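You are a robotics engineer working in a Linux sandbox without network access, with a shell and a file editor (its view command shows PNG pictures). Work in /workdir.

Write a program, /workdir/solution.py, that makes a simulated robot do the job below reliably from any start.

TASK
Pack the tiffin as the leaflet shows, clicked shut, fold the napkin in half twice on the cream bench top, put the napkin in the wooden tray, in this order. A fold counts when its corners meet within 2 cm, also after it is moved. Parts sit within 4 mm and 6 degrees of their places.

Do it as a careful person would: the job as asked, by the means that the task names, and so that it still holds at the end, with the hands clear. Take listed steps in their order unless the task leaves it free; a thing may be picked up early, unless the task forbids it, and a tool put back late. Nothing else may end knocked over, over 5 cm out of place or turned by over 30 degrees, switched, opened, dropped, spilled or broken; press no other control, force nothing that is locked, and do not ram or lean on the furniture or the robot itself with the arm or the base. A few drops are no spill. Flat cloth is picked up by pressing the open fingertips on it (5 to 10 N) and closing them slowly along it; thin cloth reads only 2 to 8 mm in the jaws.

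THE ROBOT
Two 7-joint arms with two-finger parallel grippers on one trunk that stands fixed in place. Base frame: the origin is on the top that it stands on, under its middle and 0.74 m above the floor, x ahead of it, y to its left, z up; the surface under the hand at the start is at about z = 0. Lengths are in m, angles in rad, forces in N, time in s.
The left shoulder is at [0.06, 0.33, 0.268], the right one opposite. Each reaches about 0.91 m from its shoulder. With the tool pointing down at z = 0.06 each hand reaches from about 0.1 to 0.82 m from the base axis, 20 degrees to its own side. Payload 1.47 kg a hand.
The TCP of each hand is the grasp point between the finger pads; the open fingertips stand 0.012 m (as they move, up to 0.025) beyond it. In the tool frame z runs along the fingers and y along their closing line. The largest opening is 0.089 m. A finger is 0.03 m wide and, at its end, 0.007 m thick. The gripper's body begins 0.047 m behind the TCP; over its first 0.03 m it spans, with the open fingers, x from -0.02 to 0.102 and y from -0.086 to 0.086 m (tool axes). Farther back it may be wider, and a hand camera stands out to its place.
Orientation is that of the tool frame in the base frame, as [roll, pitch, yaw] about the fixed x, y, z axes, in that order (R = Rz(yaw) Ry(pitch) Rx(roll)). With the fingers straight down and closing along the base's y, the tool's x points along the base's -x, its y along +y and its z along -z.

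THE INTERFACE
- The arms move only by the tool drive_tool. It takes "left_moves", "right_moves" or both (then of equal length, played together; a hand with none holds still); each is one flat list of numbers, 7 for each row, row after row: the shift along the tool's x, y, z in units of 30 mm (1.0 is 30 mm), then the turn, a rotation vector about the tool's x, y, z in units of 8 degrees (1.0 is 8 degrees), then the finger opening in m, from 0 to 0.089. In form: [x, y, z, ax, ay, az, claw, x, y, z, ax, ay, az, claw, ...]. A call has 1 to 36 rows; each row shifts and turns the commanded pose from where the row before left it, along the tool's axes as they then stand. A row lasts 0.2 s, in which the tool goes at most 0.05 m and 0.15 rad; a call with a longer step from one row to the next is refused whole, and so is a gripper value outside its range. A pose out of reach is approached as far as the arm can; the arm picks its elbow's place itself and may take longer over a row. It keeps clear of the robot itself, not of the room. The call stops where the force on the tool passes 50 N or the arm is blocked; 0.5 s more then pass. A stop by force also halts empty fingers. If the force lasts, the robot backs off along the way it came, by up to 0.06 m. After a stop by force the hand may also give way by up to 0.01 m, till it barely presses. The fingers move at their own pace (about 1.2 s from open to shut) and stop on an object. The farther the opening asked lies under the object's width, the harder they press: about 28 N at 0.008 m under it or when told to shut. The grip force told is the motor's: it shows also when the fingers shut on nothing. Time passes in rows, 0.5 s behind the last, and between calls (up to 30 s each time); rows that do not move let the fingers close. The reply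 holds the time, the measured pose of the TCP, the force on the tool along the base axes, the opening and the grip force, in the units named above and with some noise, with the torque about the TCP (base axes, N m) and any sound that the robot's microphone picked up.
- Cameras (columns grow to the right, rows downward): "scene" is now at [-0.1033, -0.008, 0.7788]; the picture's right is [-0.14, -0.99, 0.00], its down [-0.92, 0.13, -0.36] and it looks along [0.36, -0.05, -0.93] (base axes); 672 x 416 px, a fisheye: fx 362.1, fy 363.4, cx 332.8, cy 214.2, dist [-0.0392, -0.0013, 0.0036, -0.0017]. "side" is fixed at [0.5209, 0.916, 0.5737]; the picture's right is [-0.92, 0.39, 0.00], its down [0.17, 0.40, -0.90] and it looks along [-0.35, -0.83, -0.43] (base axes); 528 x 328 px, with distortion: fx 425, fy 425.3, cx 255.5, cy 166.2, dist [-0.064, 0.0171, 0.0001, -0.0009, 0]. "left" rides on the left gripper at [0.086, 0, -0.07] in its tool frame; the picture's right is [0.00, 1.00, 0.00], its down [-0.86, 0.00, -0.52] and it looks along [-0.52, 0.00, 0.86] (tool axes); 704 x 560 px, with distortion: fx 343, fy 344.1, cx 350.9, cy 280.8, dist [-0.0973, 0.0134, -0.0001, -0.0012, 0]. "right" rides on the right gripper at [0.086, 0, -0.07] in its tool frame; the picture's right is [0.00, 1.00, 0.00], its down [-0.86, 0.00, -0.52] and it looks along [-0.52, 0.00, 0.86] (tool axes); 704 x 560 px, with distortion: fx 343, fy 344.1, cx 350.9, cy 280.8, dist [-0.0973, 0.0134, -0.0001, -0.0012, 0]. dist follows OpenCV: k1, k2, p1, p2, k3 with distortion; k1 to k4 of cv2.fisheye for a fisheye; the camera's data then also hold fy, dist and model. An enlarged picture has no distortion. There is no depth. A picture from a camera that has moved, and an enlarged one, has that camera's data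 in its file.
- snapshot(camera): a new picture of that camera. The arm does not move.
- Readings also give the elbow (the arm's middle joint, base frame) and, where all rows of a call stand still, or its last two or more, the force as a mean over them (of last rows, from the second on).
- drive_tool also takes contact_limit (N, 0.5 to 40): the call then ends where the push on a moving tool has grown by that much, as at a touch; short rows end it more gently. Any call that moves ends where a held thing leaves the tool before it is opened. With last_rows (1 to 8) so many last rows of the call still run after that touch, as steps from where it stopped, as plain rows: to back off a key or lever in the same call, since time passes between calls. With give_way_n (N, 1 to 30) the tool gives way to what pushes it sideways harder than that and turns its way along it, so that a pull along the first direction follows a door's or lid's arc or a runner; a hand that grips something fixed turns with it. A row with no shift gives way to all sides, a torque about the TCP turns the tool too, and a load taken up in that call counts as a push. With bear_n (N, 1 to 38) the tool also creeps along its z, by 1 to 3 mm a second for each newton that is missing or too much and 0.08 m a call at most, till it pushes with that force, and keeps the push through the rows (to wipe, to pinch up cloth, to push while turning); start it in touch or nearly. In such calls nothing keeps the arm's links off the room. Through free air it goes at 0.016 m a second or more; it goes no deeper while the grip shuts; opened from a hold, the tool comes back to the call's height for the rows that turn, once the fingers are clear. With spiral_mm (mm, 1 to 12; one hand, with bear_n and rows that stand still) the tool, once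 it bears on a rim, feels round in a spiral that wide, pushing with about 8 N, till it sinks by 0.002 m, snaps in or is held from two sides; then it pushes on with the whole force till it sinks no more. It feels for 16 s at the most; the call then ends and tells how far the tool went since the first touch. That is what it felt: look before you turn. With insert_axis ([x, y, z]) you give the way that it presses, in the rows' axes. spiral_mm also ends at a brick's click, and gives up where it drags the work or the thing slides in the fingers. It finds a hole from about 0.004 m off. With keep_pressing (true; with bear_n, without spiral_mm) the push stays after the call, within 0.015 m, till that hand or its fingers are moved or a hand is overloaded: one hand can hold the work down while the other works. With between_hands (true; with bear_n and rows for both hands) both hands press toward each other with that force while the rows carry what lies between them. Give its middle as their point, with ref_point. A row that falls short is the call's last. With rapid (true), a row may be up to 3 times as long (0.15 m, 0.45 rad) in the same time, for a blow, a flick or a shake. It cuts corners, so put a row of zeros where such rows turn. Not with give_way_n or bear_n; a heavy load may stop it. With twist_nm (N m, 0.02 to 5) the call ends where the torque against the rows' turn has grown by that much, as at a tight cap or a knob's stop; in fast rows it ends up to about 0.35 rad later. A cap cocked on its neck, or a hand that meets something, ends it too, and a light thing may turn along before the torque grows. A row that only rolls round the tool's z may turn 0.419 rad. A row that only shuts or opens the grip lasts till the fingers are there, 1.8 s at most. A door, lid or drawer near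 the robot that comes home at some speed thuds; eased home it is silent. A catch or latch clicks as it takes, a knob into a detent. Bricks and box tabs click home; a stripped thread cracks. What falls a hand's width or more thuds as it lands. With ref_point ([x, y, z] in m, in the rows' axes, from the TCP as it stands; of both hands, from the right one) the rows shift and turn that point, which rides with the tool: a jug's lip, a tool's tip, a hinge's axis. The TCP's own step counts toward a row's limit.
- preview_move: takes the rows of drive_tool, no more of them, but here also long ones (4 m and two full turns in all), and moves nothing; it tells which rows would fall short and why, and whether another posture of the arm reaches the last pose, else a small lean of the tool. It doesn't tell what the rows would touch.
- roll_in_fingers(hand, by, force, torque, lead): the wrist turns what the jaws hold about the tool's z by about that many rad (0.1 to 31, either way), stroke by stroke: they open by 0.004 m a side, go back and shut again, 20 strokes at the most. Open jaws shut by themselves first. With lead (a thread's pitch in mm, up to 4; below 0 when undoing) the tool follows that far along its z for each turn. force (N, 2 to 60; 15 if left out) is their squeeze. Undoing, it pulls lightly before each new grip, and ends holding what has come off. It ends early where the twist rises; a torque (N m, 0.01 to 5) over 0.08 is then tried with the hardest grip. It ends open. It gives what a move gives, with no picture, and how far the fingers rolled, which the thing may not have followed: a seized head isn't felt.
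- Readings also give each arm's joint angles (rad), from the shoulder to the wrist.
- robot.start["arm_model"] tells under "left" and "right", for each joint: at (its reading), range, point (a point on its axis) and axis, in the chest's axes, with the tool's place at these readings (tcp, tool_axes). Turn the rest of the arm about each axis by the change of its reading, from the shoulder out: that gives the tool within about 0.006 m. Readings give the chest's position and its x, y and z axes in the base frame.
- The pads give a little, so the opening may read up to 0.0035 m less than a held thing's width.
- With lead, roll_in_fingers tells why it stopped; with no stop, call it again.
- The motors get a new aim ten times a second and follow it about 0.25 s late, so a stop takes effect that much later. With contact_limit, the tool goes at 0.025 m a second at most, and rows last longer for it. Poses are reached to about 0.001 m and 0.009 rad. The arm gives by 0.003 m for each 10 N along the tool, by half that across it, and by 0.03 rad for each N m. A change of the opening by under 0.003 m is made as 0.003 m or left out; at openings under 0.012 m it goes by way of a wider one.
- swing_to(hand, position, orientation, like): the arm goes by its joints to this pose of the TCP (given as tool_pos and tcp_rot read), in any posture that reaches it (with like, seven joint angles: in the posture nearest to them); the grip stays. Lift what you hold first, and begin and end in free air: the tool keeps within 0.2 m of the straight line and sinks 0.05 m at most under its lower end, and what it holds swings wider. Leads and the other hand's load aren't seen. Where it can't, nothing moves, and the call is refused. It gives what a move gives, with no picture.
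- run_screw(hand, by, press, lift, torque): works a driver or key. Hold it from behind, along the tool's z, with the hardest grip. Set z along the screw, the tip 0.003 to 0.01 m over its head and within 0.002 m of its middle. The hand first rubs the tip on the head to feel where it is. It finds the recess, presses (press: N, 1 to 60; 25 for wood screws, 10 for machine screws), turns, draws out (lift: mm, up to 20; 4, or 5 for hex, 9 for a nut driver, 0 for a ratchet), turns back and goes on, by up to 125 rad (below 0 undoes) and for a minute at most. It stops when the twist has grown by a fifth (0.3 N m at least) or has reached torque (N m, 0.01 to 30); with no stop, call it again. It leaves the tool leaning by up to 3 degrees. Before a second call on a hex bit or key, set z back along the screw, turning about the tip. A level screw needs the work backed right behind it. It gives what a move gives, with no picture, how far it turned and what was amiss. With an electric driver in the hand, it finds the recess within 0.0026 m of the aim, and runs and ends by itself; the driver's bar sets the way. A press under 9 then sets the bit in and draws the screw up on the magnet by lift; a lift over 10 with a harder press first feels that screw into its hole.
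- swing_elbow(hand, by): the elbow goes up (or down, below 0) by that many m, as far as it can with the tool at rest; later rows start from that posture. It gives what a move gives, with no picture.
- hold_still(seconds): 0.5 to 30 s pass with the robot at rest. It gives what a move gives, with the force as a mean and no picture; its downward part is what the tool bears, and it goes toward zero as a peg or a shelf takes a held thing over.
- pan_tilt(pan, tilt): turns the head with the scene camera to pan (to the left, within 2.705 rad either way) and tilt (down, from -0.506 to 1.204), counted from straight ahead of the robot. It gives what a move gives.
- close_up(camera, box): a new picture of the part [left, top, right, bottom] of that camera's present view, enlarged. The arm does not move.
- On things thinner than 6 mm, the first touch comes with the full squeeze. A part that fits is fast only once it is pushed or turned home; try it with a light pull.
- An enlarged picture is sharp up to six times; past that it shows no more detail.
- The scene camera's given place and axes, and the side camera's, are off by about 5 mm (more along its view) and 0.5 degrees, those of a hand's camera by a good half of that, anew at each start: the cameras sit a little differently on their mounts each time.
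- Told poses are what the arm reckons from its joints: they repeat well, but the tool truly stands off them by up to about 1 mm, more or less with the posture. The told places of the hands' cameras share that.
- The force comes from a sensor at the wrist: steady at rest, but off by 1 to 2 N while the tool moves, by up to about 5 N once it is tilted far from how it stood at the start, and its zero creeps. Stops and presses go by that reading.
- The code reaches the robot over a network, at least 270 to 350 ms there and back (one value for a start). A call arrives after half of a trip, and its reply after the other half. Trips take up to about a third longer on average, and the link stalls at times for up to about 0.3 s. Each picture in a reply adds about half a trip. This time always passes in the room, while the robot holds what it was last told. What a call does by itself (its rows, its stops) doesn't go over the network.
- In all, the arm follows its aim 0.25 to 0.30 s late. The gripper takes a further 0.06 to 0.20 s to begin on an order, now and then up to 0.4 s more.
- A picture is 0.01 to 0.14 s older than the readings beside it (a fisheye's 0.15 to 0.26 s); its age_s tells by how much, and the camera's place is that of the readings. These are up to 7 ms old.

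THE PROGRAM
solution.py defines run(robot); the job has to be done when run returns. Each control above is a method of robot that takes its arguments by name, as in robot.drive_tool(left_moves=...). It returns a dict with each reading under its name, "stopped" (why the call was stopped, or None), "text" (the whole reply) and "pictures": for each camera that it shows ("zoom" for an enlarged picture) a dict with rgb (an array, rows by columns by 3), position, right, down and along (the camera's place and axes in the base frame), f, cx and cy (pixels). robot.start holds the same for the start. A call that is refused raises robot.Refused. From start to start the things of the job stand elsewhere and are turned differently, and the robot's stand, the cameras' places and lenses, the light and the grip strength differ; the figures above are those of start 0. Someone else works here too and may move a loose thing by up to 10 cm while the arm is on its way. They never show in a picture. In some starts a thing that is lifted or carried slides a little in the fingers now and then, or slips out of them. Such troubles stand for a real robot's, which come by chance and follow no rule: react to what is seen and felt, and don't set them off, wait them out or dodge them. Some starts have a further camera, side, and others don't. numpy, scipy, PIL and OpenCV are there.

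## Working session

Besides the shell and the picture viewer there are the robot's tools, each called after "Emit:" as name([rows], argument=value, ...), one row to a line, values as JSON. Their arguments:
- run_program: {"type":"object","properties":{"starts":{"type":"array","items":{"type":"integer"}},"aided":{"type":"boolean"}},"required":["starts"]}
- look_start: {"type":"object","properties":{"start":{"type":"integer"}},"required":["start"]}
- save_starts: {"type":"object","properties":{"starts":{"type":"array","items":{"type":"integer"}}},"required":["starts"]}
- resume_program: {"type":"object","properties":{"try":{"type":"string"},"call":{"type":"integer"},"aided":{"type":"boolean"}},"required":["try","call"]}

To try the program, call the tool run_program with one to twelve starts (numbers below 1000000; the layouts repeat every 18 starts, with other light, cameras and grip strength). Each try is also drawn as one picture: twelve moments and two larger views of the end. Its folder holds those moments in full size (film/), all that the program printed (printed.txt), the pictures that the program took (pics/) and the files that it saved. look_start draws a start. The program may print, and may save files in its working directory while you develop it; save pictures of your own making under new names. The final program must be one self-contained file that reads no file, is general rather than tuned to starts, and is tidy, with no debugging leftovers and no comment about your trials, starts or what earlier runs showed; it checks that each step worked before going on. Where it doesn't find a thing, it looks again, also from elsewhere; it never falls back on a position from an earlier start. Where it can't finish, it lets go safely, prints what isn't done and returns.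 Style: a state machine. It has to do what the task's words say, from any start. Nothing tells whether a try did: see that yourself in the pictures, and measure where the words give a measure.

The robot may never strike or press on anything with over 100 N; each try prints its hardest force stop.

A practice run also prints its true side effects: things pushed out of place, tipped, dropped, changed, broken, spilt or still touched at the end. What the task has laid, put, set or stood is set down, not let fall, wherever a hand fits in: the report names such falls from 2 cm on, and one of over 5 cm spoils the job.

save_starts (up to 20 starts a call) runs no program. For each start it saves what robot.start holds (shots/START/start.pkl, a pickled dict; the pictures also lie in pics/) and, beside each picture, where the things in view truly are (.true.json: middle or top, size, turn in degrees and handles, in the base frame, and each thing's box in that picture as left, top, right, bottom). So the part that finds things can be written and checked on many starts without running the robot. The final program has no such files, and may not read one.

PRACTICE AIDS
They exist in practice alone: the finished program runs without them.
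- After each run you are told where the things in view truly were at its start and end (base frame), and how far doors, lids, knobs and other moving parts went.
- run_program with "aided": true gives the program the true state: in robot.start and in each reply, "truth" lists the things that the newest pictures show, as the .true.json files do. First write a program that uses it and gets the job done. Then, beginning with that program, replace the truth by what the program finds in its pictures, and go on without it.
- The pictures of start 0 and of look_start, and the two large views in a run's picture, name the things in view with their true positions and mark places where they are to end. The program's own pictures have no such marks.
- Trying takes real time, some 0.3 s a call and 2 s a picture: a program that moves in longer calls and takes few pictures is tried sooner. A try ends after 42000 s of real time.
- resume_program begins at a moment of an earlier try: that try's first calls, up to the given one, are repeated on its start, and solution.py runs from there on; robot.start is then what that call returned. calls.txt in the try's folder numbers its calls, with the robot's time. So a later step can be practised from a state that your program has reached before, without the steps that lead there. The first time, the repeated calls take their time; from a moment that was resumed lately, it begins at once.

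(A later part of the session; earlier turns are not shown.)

```bash
cd /workdir; wc -l src/*.py dev/*.py
```

```text
   137 src/10_base.py
   274 src/20_see.py
    67 src/25_shapes.py
   452 src/30_move.py
    58 src/35_eyes.py
    69 src/40_find.py
   183 src/42_things.py
   125 src/45_gingham.py
   207 src/50_scout.py
   361 src/55_pack.py
   248 src/60_napkin.py
    32 dev/base0.py
   133 dev/base1.py
    12 dev/big.py
    35 dev/e_c.py
     6 dev/e_carry.py
    60 dev/e_d.py
    12 dev/e_dbg.py
    17 dev/e_fold.py
    22 dev/e_gap.py
    43 dev/e_h.py
    18 dev/e_keep.py
    23 dev/e_lay.py
    30 dev/e_m2.py
    59 dev/e_m3.py
    57 dev/e_m4.py
    33 dev/e_mid.py
     2 dev/e_pack.py
    16 dev/e_prev.py
    14 dev/e_prev2.py
    60 dev/e_rel.py
    24 dev/e_shear.py
    17 dev/e_snap.py
    23 dev/e_sq.py
    29 dev/e_survey.py
    22 dev/e_tuck.py
     5 dev/ed.py
    34 dev/fake.py
    64 dev/fit0.py
     4 dev/fk_strip.py
    16 dev/kin.py
  2181 dev/lib.py
    31 dev/m1.py
    19 dev/m2.py
    19 dev/m3.py
    56 dev/m4.py
    16 dev/mont.py
    19 dev/off.py
   272 dev/old_60.py
     5 dev/p0.py
    12 dev/p1.py
    11 dev/p2.py
    15 dev/p3.py
    20 dev/p4.py
    27 dev/room.py
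    17 dev/sv.py
    19 dev/t1.py
     9 dev/t10.py
     9 dev/t11.py
    11 dev/t12.py
    12 dev/t13.py
     5 dev/t14.py
    25 dev/t15.py
    25 dev/t16.py
    20 dev/t17.py
    23 dev/t18.py
     5 dev/t19.py
    29 dev/t2.py
    41 dev/t20.py
    29 dev/t21.py
    15 dev/t22.py
    29 dev/t23.py
    37 dev/t24.py
    20 dev/t25.py
    11 dev/t26.py
     4 dev/t27.py
    13 dev/t28.py
     9 dev/t29.py
    11 dev/t3.py
     8 dev/t30.py
    17 dev/t31.py
    14 dev/t32.py
    14 dev/t4.py
    19 dev/t5.py
    14 dev/t6.py
    13 dev/t7.py
    22 dev/t8.py
    11 dev/t9.py
    24 dev/tools.py
    56 dev/x_common.py
    56 dev/x_pack.py
    20 dev/x_resume.py
  6522 total
```

```bash
cd /workdir; cat src/10_base.py src/30_move.py
```

```text
"""Packs the tiffin, folds the napkin twice and puts it in the tray.

Every thing is found in the robot's own pictures by fitting a model of its
outline. Arm moves are planned against a model of the robot and of what was
seen. The job is a state machine; each state checks its result before the
next one starts. Lengths are in m, angles in rad, poses are 4 x 4 matrices.
"""
from contextlib import suppress
from dataclasses import dataclass
from itertools import islice, product

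import cv2
import numpy as np
from scipy.spatial.transform import Rotation

DEG = np.pi / 180
X, Y, Z = np.eye(3)


class Setback(Exception):
    """A step did not work out and may be tried again."""


class FellShort(Setback):
    """An arm did not get to where it was sent."""


class Slipped(Setback):
    """The held thing is no longer in the fingers."""


# ---------------------------------------------------------------- geometry
# These functions take single values or whole arrays of them.

def norm(vectors):
    return np.sqrt(np.einsum('...i,...i', vectors, vectors))


def unit(vectors):
    return vectors / (norm(vectors)[..., None] + 1e-12)


def vector(x, y, z=0.0):
    return np.stack(np.broadcast_arrays(x, y, z), -1).astype(float)


def towards(yaw):
    return vector(np.cos(yaw), np.sin(yaw))


def heading(direction):
    return np.arctan2(direction[..., 1], direction[..., 0])


def wrap(angle):
    return (angle + np.pi) % (2 * np.pi) - np.pi


def shift(offset):
    offset = np.asarray(offset, float)
    frame = np.tile(np.eye(4), offset.shape[:-1] + (1, 1))
    frame[..., :offset.shape[-1], 3] = offset
    return frame


def turn(axis, angle):
    cross = np.zeros(np.shape(axis)[:-1] + (4, 4))
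    cross[..., [2, 0, 1], [1, 2, 0]], cross[..., [1, 2, 0], [2, 0, 1]] = axis, -axis
    angle = np.asarray(angle)[..., None, None]
    return np.eye(4) + np.sin(angle) * cross + (1 - np.cos(angle)) * (cross @ cross)


def spin(rotation_vector):
    return turn(unit(rotation_vector), norm(rotation_vector))


def spin_of(frame):
    return Rotation.from_matrix(frame[..., :3, :3].reshape(-1, 3, 3)).as_rotvec().reshape(frame.shape[:-2] + (3,))


def pose(position, axes):
    frame = shift(position)
    frame[:3, :3] = axes
    return frame


def upright(position, yaw):
    return shift(position) @ turn(Z, yaw)


def place_of(frame):
    return frame[..., :3, 3].copy()


def yaw_of(frame):
    return heading(frame[..., :3, 0])


def turn_of(frame):
    return shift(-place_of(frame)) @ frame


def inverse(frame):
    return turn_of(frame).swapaxes(-1, -2) @ shift(-place_of(frame))


def apply(frame, points):
    points = np.asarray(points, float) @ frame[..., :3, :3].swapaxes(-1, -2)
    return points + (place_of(frame)[..., None, :] if points.ndim == frame.ndim else place_of(frame))


def raised(frame, height):
    return shift(vector(0, 0, height)) @ frame


def apart(first, second):
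    return norm(place_of(first) - place_of(second))


def blend(first, last, share):
    step = inverse(first) @ last
    return first @ shift(share * place_of(step)) @ spin(share * spin_of(step))


def pointing(yaw, pitch=0.0):
    """Fingers down, camera on the yaw side; with pitch the fingers lean to that side."""
    return turn(Z, yaw) @ turn(X, np.pi) @ turn(Y, pitch)


def finger_length(width):
    """How far the fingertips stand beyond the TCP at this opening."""
    return 0.0255 - 2.6 * (width - 0.018) ** 2


def by_tips(frame, width):
    """The tool pose that has the middle of its fingertips in this frame."""
    return frame @ shift(vector(0, 0, -finger_length(width)))

# ------------------------------------------------------------------ moving

OPEN = 0.089
CAMERA = np.array([0.086, 0.0, -0.07])
CAMERA_PITCH = 31 * DEG
GIVE = np.array([0.00015, 0.00015, 0.0003])    # of the arm, for each newton
SPRAWL = 0.00012    # how far each newton of a downward push drives the tool away from the shoulder
POSTURES = (0, 0), (1, 0), (-1, 0), (0, 1), (0, -1)
REST = {name: shift((0.42, y, 0.56)) @ pointing(0, 30 * DEG) for name, y in (('left', 0.44), ('right', -0.335))}

# Bodies are filled with balls: rows of x, y, z and radius.
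NOBODY = np.array([[0, 0, 9.0, 0]])
MAST = np.array([[0, 0, 0.03, 0.055], [0, 0, 0.08, 0.04], [0.055, 0, 0.085, 0.03]]
                + [[-0.22 * (z - 0.08), 0, z, 0.025] for z in np.arange(0.12, 0.7, 0.04)])
PALM = np.array([[0, y, -0.071, 0.024] for y in (-0.03, 0, 0.03)]
                + [[0, y, -0.1, 0.03] for y in (-0.023, 0.023)]
                + [[0, y, -0.132, 0.036] for y in (-0.015, 0.015)]
                + [[0.088, 0, -0.073, 0.021], [0.058, 0, -0.1, 0.013], [-0.045, 0, -0.1, 0.018],
                   [-0.045, 0, -0.125, 0.018], [0, 0, -0.17, 0.043], [0, 0, -0.21, 0.046], [0, 0, -0.255, 0.05]])
KNUCKLES = np.array([[0, y, -0.06, 0.016] for y in (-0.072, 0.072)])


def hand_balls(width):
    tip, half = finger_length(width), width / 2
    finger = [[x, half + 0.0035, tip - 0.0035, 0.0035] for x in (-0.006, 0.006)]
    finger += [[x, half + 0.005, tip - back, 0.005] for x in (-0.01, 0, 0.01) for back in (0.014, 0.024)]
    finger += [[x, half + 0.007, tip - 0.038, 0.008] for x in (-0.008, 0.008)]
    finger += [[0, half + 0.012, tip - 0.058, 0.015], [0, 0.8 * half + 0.03, tip - 0.07, 0.014],
               [0, 0.6 * half + 0.046, tip - 0.082, 0.014]]
    return np.vstack([finger, np.array(finger) * [1, -1, 1, 1], PALM])


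def balls_at(centres, radii):
    return np.concatenate([centres, np.broadcast_to(radii, centres.shape[:-1])[..., None]], -1)


def moved_balls(frame, balls):
    return balls_at(apply(frame, balls[:, :3]), balls[:, 3])


def joined(*bodies):
    return np.concatenate(bodies, -2)


def ball_gap(first, second):
    a, b = first[..., :3], second[..., :3]
    squares = norm(a)[..., None] ** 2 + norm(b)[..., None, :] ** 2 - 2 * a @ b.swapaxes(-1, -2)
    return (np.sqrt(abs(squares)) - first[..., 3:] - second[..., None, :, 3]).min((-1, -2))


def in_pieces(ways, step, angle):
    """Ways, which are lists of poses, cut alike into short, straight pieces."""
    ways = [np.broadcast_arrays(*way) for way in ways]
    fine = [[way[0]] for way in ways]
    for goals in list(zip(*ways))[1:]:
        starts = [way[-1] for way in fine]
        count = max(max(apart(a, b).max() / step, norm(spin_of(inverse(a) @ b)).max() / angle)
                    for a, b in zip(starts, goals))
        for way, start, goal in zip(fine, starts, goals):
            way += [blend(start, goal, share) for share in np.linspace(0, 1, int(count) + 2)[1:]]
    return fine


def choices(*values):
    """Every combination of the values, as one flat array for each of them."""
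    return [some.ravel() for some in np.meshgrid(*values, indexing='ij')]


def best_of(gaps, merits, complaint):
    """The number of the choice with the most merit among those that have clearance."""
    if not (gaps > 0).any():
        raise Setback(complaint)
    return np.where(gaps > 0, merits, -np.inf).argmax()


def outside(aside, above):
    """The distance from a body's side and top taken together, below 0 inside it."""
    return np.hypot(np.maximum(aside, 0), np.maximum(above, 0)) + np.minimum(np.maximum(aside, above), 0)


def local(frame, points):
    return np.moveaxis(apply(inverse(frame), points), -1, 0)


def as_moves(rows):
    """Each arm's rows of (pose, opening) in the robot's own form."""
    moves = {}
    for arm, some in rows.items():
        goals = np.array([arm.aim] + [goal for goal, _ in some])
        steps = inverse(goals[:-1]) @ goals[1:]
        moves[arm.name + '_moves'] = np.c_[place_of(steps) / 0.03, spin_of(steps) / (8 * DEG),
                                           [opening for _, opening in some]]
    return moves


def tube(top, outer, inner=-1, height=9):
    """An upright tube by the middle of its top, its radii and its height."""
    return *top, outer, inner, top[2] - height


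class Room:
    """What the arms must keep clear of: the bench, upright tubes, the tray, the leaflet and the walls."""

    def __init__(self):
        self.tubes = {'stands': [tube((0, 0, 0.012), 0.056), tube((0.06, 0.33, 0.012), 0.065),
                                 tube((0.06, -0.33, 0.012), 0.065)]}
        self.leaflet = self.tray = self.board = None
        self.front, self.right = 0.62, -0.44

    def gaps(self, points, ignore=()):
        gaps = [self.front - points[..., 0], points[..., 1] - self.right]
        for x, y, top, outer, inner, foot in sum((self.tubes[name] for name in self.tubes if name not in ignore), []):
            away, z = np.hypot(points[..., 0] - x, points[..., 1] - y), points[..., 2]
            gaps.append(outside(np.maximum(away - outer, inner - away), np.maximum(z - top, foot - z)))
        if self.tray is not None and 'tray' not in ignore:
            x, y, z = local(self.tray, points)
            beyond = outside(abs(x) - TRAY_HALF, abs(y) - TRAY_HALF)
            gaps.append(outside(np.maximum(beyond, -beyond - TRAY_WALL), z - TRAY_TOP))
        if self.leaflet is not None:
            x, y, z = local(self.leaflet, points)
            before = z * np.sin(LEAFLET_LEAN) - x * np.cos(LEAFLET_LEAN)
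            gaps.append(np.max([before, abs(y) - LEAFLET_HALF, z - LEAFLET_TOP], axis=0))
        return np.min(gaps, axis=0)

    def gap(self, balls, ignore=()):
        over_bench = np.where(balls[..., 3] < 0.012, 1.0, balls[..., 2] - BOARD_TOP)
        return (np.minimum(self.gaps(balls[..., :3], ignore), over_bench) - balls[..., 3]).min(-1)

    def off_board(self, balls):
        """Whether all these balls keep out of the board."""
        x, y, z = local(self.board, balls[..., :3])
        beside = outside(abs(x) - BOARD_HALF[0], abs(y) - BOARD_HALF[1]) > balls[..., 3] + 0.002
        return (beside | (z > BOARD_TOP + balls[..., 3] - 0.001)).all(-1)

    def on_ground(self, point):
        """The point set down on the board or on the bench."""
        on_board = self.board is not None and (abs(local(self.board, point)[:2]) < BOARD_HALF).all()
        return vector(point[0], point[1], BOARD_TOP * on_board)

    def free_top(self, points, ignore=()):
        """How far points on the bench lie from everything that stands on it."""
        gaps = [self.gaps(points * [1, 1, 0], ignore)]
        for name, frame, half in (('tray', self.tray, (TRAY_HALF, TRAY_HALF)), ('board', self.board, BOARD_HALF)):
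            if frame is not None and name not in ignore:
                x, y, _ = local(frame, points)
                gaps.append(outside(abs(x) - half[0], abs(y) - half[1]))
        return np.min(gaps, axis=0)


class Arm:
    """One arm: its kinematics, its newest readings and the pose that it was last told."""

    def __init__(self, name, start):
        model, chest = start['arm_model'][name], np.array(start['chest position'])
        self.name = name
        self.at, self.limits = np.array(model['at']), np.array(model['range']) + [0.1, -0.1]
        self.pivots, self.axes = np.array(model['point']) + chest, unit(np.array(model['axis']))
        self.tool = pose(model['tcp'] + chest, Rotation.from_matrix(np.array(model['tool_axes']).T).as_matrix())
        self.shoulder, self.sense = self.pivots[0], np.sign(self.axes[0, 2])
        self.read(start)
        self.aim, self.opening = self.pose, min(self.width, OPEN)
        self.load = np.zeros((0, 4))

    def read(self, reply):
        value = {key[len(self.name) + 1:]: reply[key] for key in reply if key.startswith(self.name + '_')}
        self.pose = pose(value['tool_pos'], Rotation.from_euler('xyz', value['tcp_rot']).as_matrix())
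        self.joints, self.force = np.array(value['joint angles']), np.array(value['force'])
        self.width, self.torque = value['grip_width'], np.array(value['torque'])

    def chain(self, joints):
        """The tool pose, and a point and the direction of each joint's axis."""
        turns = turn(self.axes, joints - self.at)
        turns[..., :3, 3] = self.pivots - np.einsum('...ij,...j', turns[..., :3, :3], self.pivots)
        for i in range(1, 7):
            turns[..., i, :, :] = turns[..., i - 1, :, :] @ turns[..., i, :, :]
        pivots, axes = (np.einsum('...ij,...j', turns[..., :3, :3], some) for some in (self.pivots, self.axes))
        return turns[..., 6, :, :] @ self.tool, pivots + place_of(turns), axes

    def solve(self, goals, seeds):
        """Joint angles near the seeds for a row of goals, and which of them reach their goal."""
        joints, missed, busy = seeds.copy(), np.ones(len(seeds)), np.arange(len(seeds))
        for _ in range(30):
            tool, pivots, axes = self.chain(joints[busy])
            error = np.c_[place_of(goals[busy]) - place_of(tool), 0.3 * spin_of(goals[busy] @ inverse(tool))]
            effects = np.concatenate([np.cross(axes, place_of(tool)[:, None] - pivots), 0.3 * axes], -1)
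            weights = np.linalg.solve(effects.swapaxes(1, 2) @ effects + 1e-4 * np.eye(6), error[..., None])
            step = (effects @ weights)[..., 0]
            size, missed[busy] = abs(step).max(1), norm(error)
            joints[busy] = np.clip(joints[busy] + step / np.maximum(1, 2 * size[:, None]), *self.limits.T)
            busy = busy[size > 0.004]
            if not len(busy):
                break
        return joints, missed < 0.002

    def seeds(self, goals, swing=0, twist=0):
        """Rough joint angles for a row of goals, with the elbow swung aside or the wrist twisted over."""
        wrists = apply(goals, -0.2 * Z) - self.shoulder
        near = (norm(wrists[:, :2]) < 0.27)[:, None]
        if twist:
            seeds = np.where(near, [0, 0, 0, 2.6, 2.6 * twist, -0.5, 0], [0, 0.3, 0, 2.0, 2.8 * twist, -1.1, 0])
        else:
            seeds = np.where(near, [0, -0.5, 0.9 * swing, 2.6, 0, 1.1, 0], [0, 0, 0.6 * swing, 2.0, 0, 1.1, 0])
        seeds[:, 0] = self.sense * heading(wrists) - seeds[:, 2]
        seeds[:, 6] = np.clip(self.sense * yaw_of(inverse(self.chain(seeds)[0]) @ goals), -2.8, 2.8)
        return seeds

    def balls(self, joints, width):
        """Balls for the column, the upper arm, the forearm, the open knuckles, and the hand with its load."""
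        tool, pivots, axes = self.chain(joints)
        (shoulder, bend, elbow, wrist), axes = np.moveaxis(pivots, -2, 0)[1:5], np.moveaxis(axes, -2, 0)
        forward, inward = axes[4] * np.sign((axes[4] * (wrist - elbow)).sum(-1, keepdims=True)), self.sense * axes[1]
        column = [shoulder * [1, 1, 0] + z * Z for z in (0.03, 0.08, 0.13, 0.18, 0.23)]
        column += [shoulder + side * inward for side in (-0.04, 0, 0.05, 0.095)]
        upper = [shoulder + share * (bend - shoulder) + side * inward
                 for share, side in ((0.2, 0.095), (0.4, 0.07), (0.5, 0), (0.7, 0), (0.9, 0))]
        upper += [elbow + side * axes[3] for side in (-0.035, 0.035)]
        fore = [wrist - back * forward for back in (0.14, 0.2, 0.26)]
        fore += [wrist - back * forward + side * axes[5] for back in (0, 0.07) for side in (-0.035, 0.035)]
        return (balls_at(np.stack(column, -2), 0.051), balls_at(np.stack(upper, -2), [0.052] * 5 + [0.06] * 2),
                balls_at(np.stack(fore, -2), 0.05), moved_balls(tool, KNUCKLES),
                moved_balls(tool, np.vstack([hand_balls(width), self.load])))

    def body(self, joints=None, width=None):
        return joined(*(self.balls(self.joints, self.width) if joints is None else self.balls(joints, width)))


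class Mover:
    """Plans and makes the moves of both arms."""

    def __init__(self, robot):
        self.robot = robot
        self.arms = self.left, self.right = Arm('left', robot.start), Arm('right', robot.start)
        self.room = Room()
        self.resting = {arm: self.plan(arm, [REST[arm.name]], OPEN, partner=NOBODY)[1][0] for arm in self.arms}
        self.room.right = min(self.room.right, self.right.body()[:, 1].min() - 0.08)
        self.heard = ''

    def call(self, control, **arguments):
        try:
            reply = getattr(self.robot, control)(**arguments)
        except self.robot.Refused as refusal:
            raise Setback(f'{control} was refused: {refusal}') from None
        for arm in self.arms:
            if arm.name + '_tool_pos' in reply:
                arm.read(reply)
        self.heard += ' '.join(line for line in reply['text'].splitlines() if line.startswith('heard'))
        return reply

    def other(self, arm):
        return self.right if arm is self.left else self.left

    def gap(self, arm, joints, width, ignore, partner):
        """The least clearance of the arm in these postures; its hand may come closer than its links."""
        column, upper, fore, knuckles, hand = arm.balls(joints, width)
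        links, wide = joined(upper, fore), joined(knuckles, hand)
        return np.min([self.room.gap(hand, ignore), self.room.gap(links) - 0.01,
                       ball_gap(wide, joined(column, upper)) - 0.02, ball_gap(wide, MAST) - 0.012,
                       ball_gap(links, MAST) - 0.015, ball_gap(fore, column) + 0.01,
                       ball_gap(joined(column, links, wide), partner) - 0.02], axis=0)

    def trace(self, arm, way, width, ignore=(), partner=None, posture=None):
        """Follows a way whose poses are rows of choices. Gives each choice's clearance and joint angles."""
        way = np.array([goals if goals.ndim == 3 else goals[None] for goals in way])
        partner = self.other(arm).body() if partner is None else partner
        partner = np.broadcast_to(partner, way.shape[:2] + partner.shape[-2:])
        best, traces = np.full(way.shape[1], -1.0), np.zeros(way.shape[:2] + (7,))
        cramped = (norm(apply(way, -0.2 * Z)[..., :2] - arm.shoulder[:2]) < 0.25).any(0)
        for swing, twist in POSTURES[:5 if posture is None else 1]:
            gaps, joints = np.where((best < 0.015) & (cramped | (not twist)), 1.0, -1.0), np.zeros_like(traces)
            joints[-1] = arm.seeds(way[0], swing, twist) if posture is None else posture
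            for i, goals in enumerate(way):
                live = gaps > np.maximum(best, 0)
                if not live.any():
                    break
                joints[i, live], reached = arm.solve(goals[live], joints[i - 1, live])
                found = np.where(reached, self.gap(arm, joints[i, live], width, ignore, partner[i, live]), -1)
                gaps[live] = np.minimum(gaps[live], found)
            better = gaps > np.where(best > 0, best + 0.003 + 0.005 * abs(twist), 0)
            best[better], traces[:, better] = gaps[better], joints[:, better]
        return best, traces

    def plan(self, arm, way, width, ignore=(), partner=None, posture=None):
        """For each choice of way: its clearance, below 0 where there is none, and the posture to begin in."""
        gaps, traces = self.trace(arm, in_pieces([way], 0.08, 0.5)[0], width, ignore, partner, posture)
        return gaps, traces[0]

    def plan_both(self, ways, width, ignore=()):
        """The same for both arms moving side by side."""
        left_way, right_way = map(np.array, in_pieces(ways, 0.1, 0.6))
        gaps, left = self.trace(self.left, left_way, width, ignore, NOBODY)
        live, right = gaps > 0, np.zeros_like(left)
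        both, right[:, live] = self.trace(self.right, right_way[:, live], width, ignore,
                                          self.left.body(left[:, live], width))
        gaps[live] = np.minimum(gaps[live], both)
        return gaps, np.stack([left[0], right[0]], 1)

    def choose(self, ways, width, merits, ignore=(), clearance=0.0):
        """The arm that can go all these ways while the other rests, its best choice and the posture to begin in."""
        plans = [[self.plan(arm, way, width, ignore, other.body(self.resting[other], OPEN)) for way in ways]
                 for arm, other in zip(self.arms, self.arms[::-1])]
        gaps = np.array([np.min([gaps for gaps, _ in some], axis=0) for some in plans]) - clearance
        if not (gaps > 0).any():
            return None
        strain = np.array([sum(abs(postures[:, 4]) for _, postures in some) for some in plans])
        merits = merits + np.minimum(gaps, 0.015) - 0.003 * strain + [[0.05], [0]]
        which, best = divmod(np.where(gaps > 0, merits, -np.inf).argmax(), gaps.shape[1])
        return self.arms[which], best, plans[which][0][1][best]

    def rows(self, rows, **options):
        """Plays rows of (pose, opening) for one arm or both. Tells whether a touch ended them."""
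        moves = as_moves(rows)
        stopped = None
        for first in range(0, len(next(iter(moves.values()))), 36):
            part = {key: some[first:first + 36].ravel().tolist() for key, some in moves.items()}
            stopped = self.call('drive_tool', **part, **options)['stopped']
            for arm, some in rows.items():
                arm.aim, arm.opening = some[:first + 36][-1]
            if stopped:
                break
        missed = any(apart(arm.pose, arm.aim) > 0.014 + 0.0005 * norm(arm.force) for arm in rows)
        for arm in rows:
            if stopped or 'bear_n' in options or apart(arm.pose, arm.aim) > 0.003 + 0.001 * norm(arm.force):
                arm.aim = shift(-0.0003 * arm.force) @ arm.pose
        return self.judge(stopped, missed and 'bear_n' not in options, options)

    @staticmethod
    def judge(stopped, missed, options=()):
        if stopped and 'left the tool' in stopped:
            raise Slipped('it slipped out of the fingers')
        if stopped and ('spiral_mm' in options or 'contact_limit' in options and 'force' in stopped):
            return True
        if stopped or missed:
            raise FellShort(f'a move fell short ({stopped or "out of reach"})')
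        return False

    def drive(self, ways, step=0.035, **options):
        """Moves one arm or both in straight lines through their goals, side by side."""
        fine = in_pieces([[arm.aim, *way] for arm, way in ways.items()], step, 0.12)
        return self.rows({arm: [(goal, arm.opening) for goal in way[1:]] for arm, way in zip(ways, fine)}, **options)

    def go(self, arm, *goals, **options):
        return self.drive({arm: goals}, **options)

    def lift(self, arm, height, **options):
        return self.go(arm, raised(arm.aim, height), **options)

    def feel(self, arm, goal, force=4, step=0.002):
        """Creeps to the goal. Tells whether the hand touched something on the way."""
        return self.go(arm, goal, step=step, contact_limit=force)

    def push(self, arm):
        """Pushes straight down, ever harder till something clicks, and eases off. Tells whether it clicked."""
        self.heard, start = '', arm.pose
        inward = unit((arm.shoulder - place_of(start)) * [1, 1, 0])
        for wanted in (6, 13, 20, 27, 33, 38, 42, 44, 44):
            more = wanted - arm.force[2]
            step = (arm.force * GIVE + place_of(start) - place_of(arm.pose)) * [1, 1, 0] + more * (SPRAWL * inward - GIVE * Z)
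            self.rows({arm: [(shift(step) @ arm.aim, arm.opening)] * 2})
            self.note('push', wanted, np.round(arm.force, 1), np.round(1000 * (place_of(arm.pose) - place_of(start)), 1), self.heard)
            if self.heard or arm.pose[2, 3] < start[2, 3] - 0.012:
                break
        with suppress(Slipped):
            self.rows({arm: [(blend(arm.aim, start, share), arm.opening) for share in (0.3, 0.6, 1, 1)]})
        return bool(self.heard)

    def line_up(self, arm, goal):
        """Takes out what the tool still stands aside of the goal."""
        for _ in range(3):
            aside = (place_of(goal) - place_of(arm.pose))[:2]
            if norm(aside) > 0.0006:
                self.rows({arm: [(shift(0.8 * aside) @ arm.aim, arm.opening)] * 3})

    def grip(self, arm, opening):
        if opening != arm.opening:
            self.rows({arm: [(arm.aim, opening)] * 2})

    def swing(self, arm, goal, joints):
        """Moves by the joints. Tells whether the robot agreed to it."""
        angles = Rotation.from_matrix(goal[:3, :3]).as_euler('xyz')
        try:
            reply = self.call('swing_to', hand=arm.name, position=goal[:3, 3].tolist(),
                              orientation=angles.tolist(), like=joints.tolist())
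        except Setback:
            return False
        missed = apart(arm.pose, goal) > 0.01
        arm.aim = arm.pose if missed or reply['stopped'] else goal
        self.judge(reply['stopped'], missed)
        return True

    def swing_stops(self, arm, first, last, margin, ignore):
        """The postures that split a swing into pieces that keep near their lines; None if it isn't clear."""
        count = int(abs(last - first).max() / 0.07) + 3
        way = np.linspace(first, last, count)
        gaps, ramp = self.gap(arm, way, arm.opening, ignore, self.other(arm).body()), 0.002 * np.arange(count) - 0.004
        ends = np.minimum(gaps[[0, -1]], 0)
        if (gaps < np.minimum(np.minimum(ends[0] + ramp, ends[1] + ramp[::-1]), margin))[1:-1].any():
            return None
        tools = place_of(arm.chain(way)[0])
        bulge = norm(np.cross(tools - tools[0], unit(tools[-1] - tools[0]))).max()
        sag = min(tools[0, 2], tools[-1, 2]) - tools[:, 2].min()
        return list(np.linspace(first, last, int(max(bulge / 0.12, sag / 0.03)) + 2)[1:])

    def routes(self, arm, goal, joints, ignore, ceiling):
        """Clear ways to the goal, the plainest first: how far to rise, the postures to swing to, how far to sink."""
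        heights, partner = np.array([0, 0.05, 0.1, 0.16, 0.24]), self.other(arm).body()
        ends = []
        for frame, posture in ((arm.pose, arm.joints), (goal, joints)):
            postures, reached = arm.solve(raised(frame, heights), np.tile(posture, (5, 1)))
            clear = reached & (self.gap(arm, postures, arm.opening, ignore, partner) > -0.005)
            clear = (clear & (frame[2, 3] + heights < ceiling)) | (heights == 0)
            ends.append(list(zip(heights, postures[np.logical_and.accumulate(clear)])))
        pairs = sorted(product(*ends), key=lambda pair: pair[0][0] + pair[1][0])
        detours = np.random.default_rng(0).normal(size=(40, 7)) * np.linspace(0.15, 0.7, 40)[:, None]
        for margin, asides in ((0.02, [None]), (0.01, [None]), (0.01, detours), (0.002, [None])):
            for aside, ((rise, first), (drop, last)) in product(asides, pairs[::1 if len(asides) == 1 else 4]):
                vias = [] if aside is None else [np.clip((first + last) / 2 + aside, *arm.limits.T)]
                legs = [self.swing_stops(arm, a, b, margin, ignore) for a, b in zip([first] + vias, vias + [last])]
                if None not in legs:
                    yield rise, sum(legs, []), drop

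    def travel(self, arm, goal, joints=None, ignore=()):
        """Swings to the goal through free air, by another way where one is refused."""
        if joints is None:
            (gap,), (joints,) = self.plan(arm, [goal], arm.opening, ignore)
            if gap <= 0:
                raise Setback('a pose is out of reach')
        ceiling = max(arm.pose[2, 3], goal[2, 3]) + 0.25
        for tried in range(6):
            route = next(islice(self.routes(arm, goal, joints, ignore, ceiling), tried * tried, None), None)
            if route is None:
                break
            rise, postures, drop = route
            goals = [arm.chain(posture)[0] for posture in postures[:-1]] + [raised(goal, drop)]
            with suppress(FellShort):
                if rise:
                    self.lift(arm, rise)
                if all(self.swing(arm, *stop) for stop in zip(goals, postures)):
                    return self.go(arm, goal) if drop else None
        if self.plan(arm, [arm.aim, goal], arm.opening, ignore, posture=arm.joints)[0][0] <= 0:
            raise Setback('there is no clear way for the arm')
        return self.go(arm, goal)

    def rest(self, arm):
        if apart(arm.pose, REST[arm.name]) > 0.01:
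            self.travel(arm, REST[arm.name], self.resting[arm])


def viewing(point, yaw, distance, lean):
    """The tool pose whose camera stands on the yaw side of the point and looks at it, leaning so far."""
    eye = upright(point, yaw) @ shift(vector(distance * np.sin(lean), 0, distance * np.cos(lean)))
    return eye @ pointing(0, CAMERA_PITCH - lean - 13 * DEG) @ shift(-CAMERA)
```

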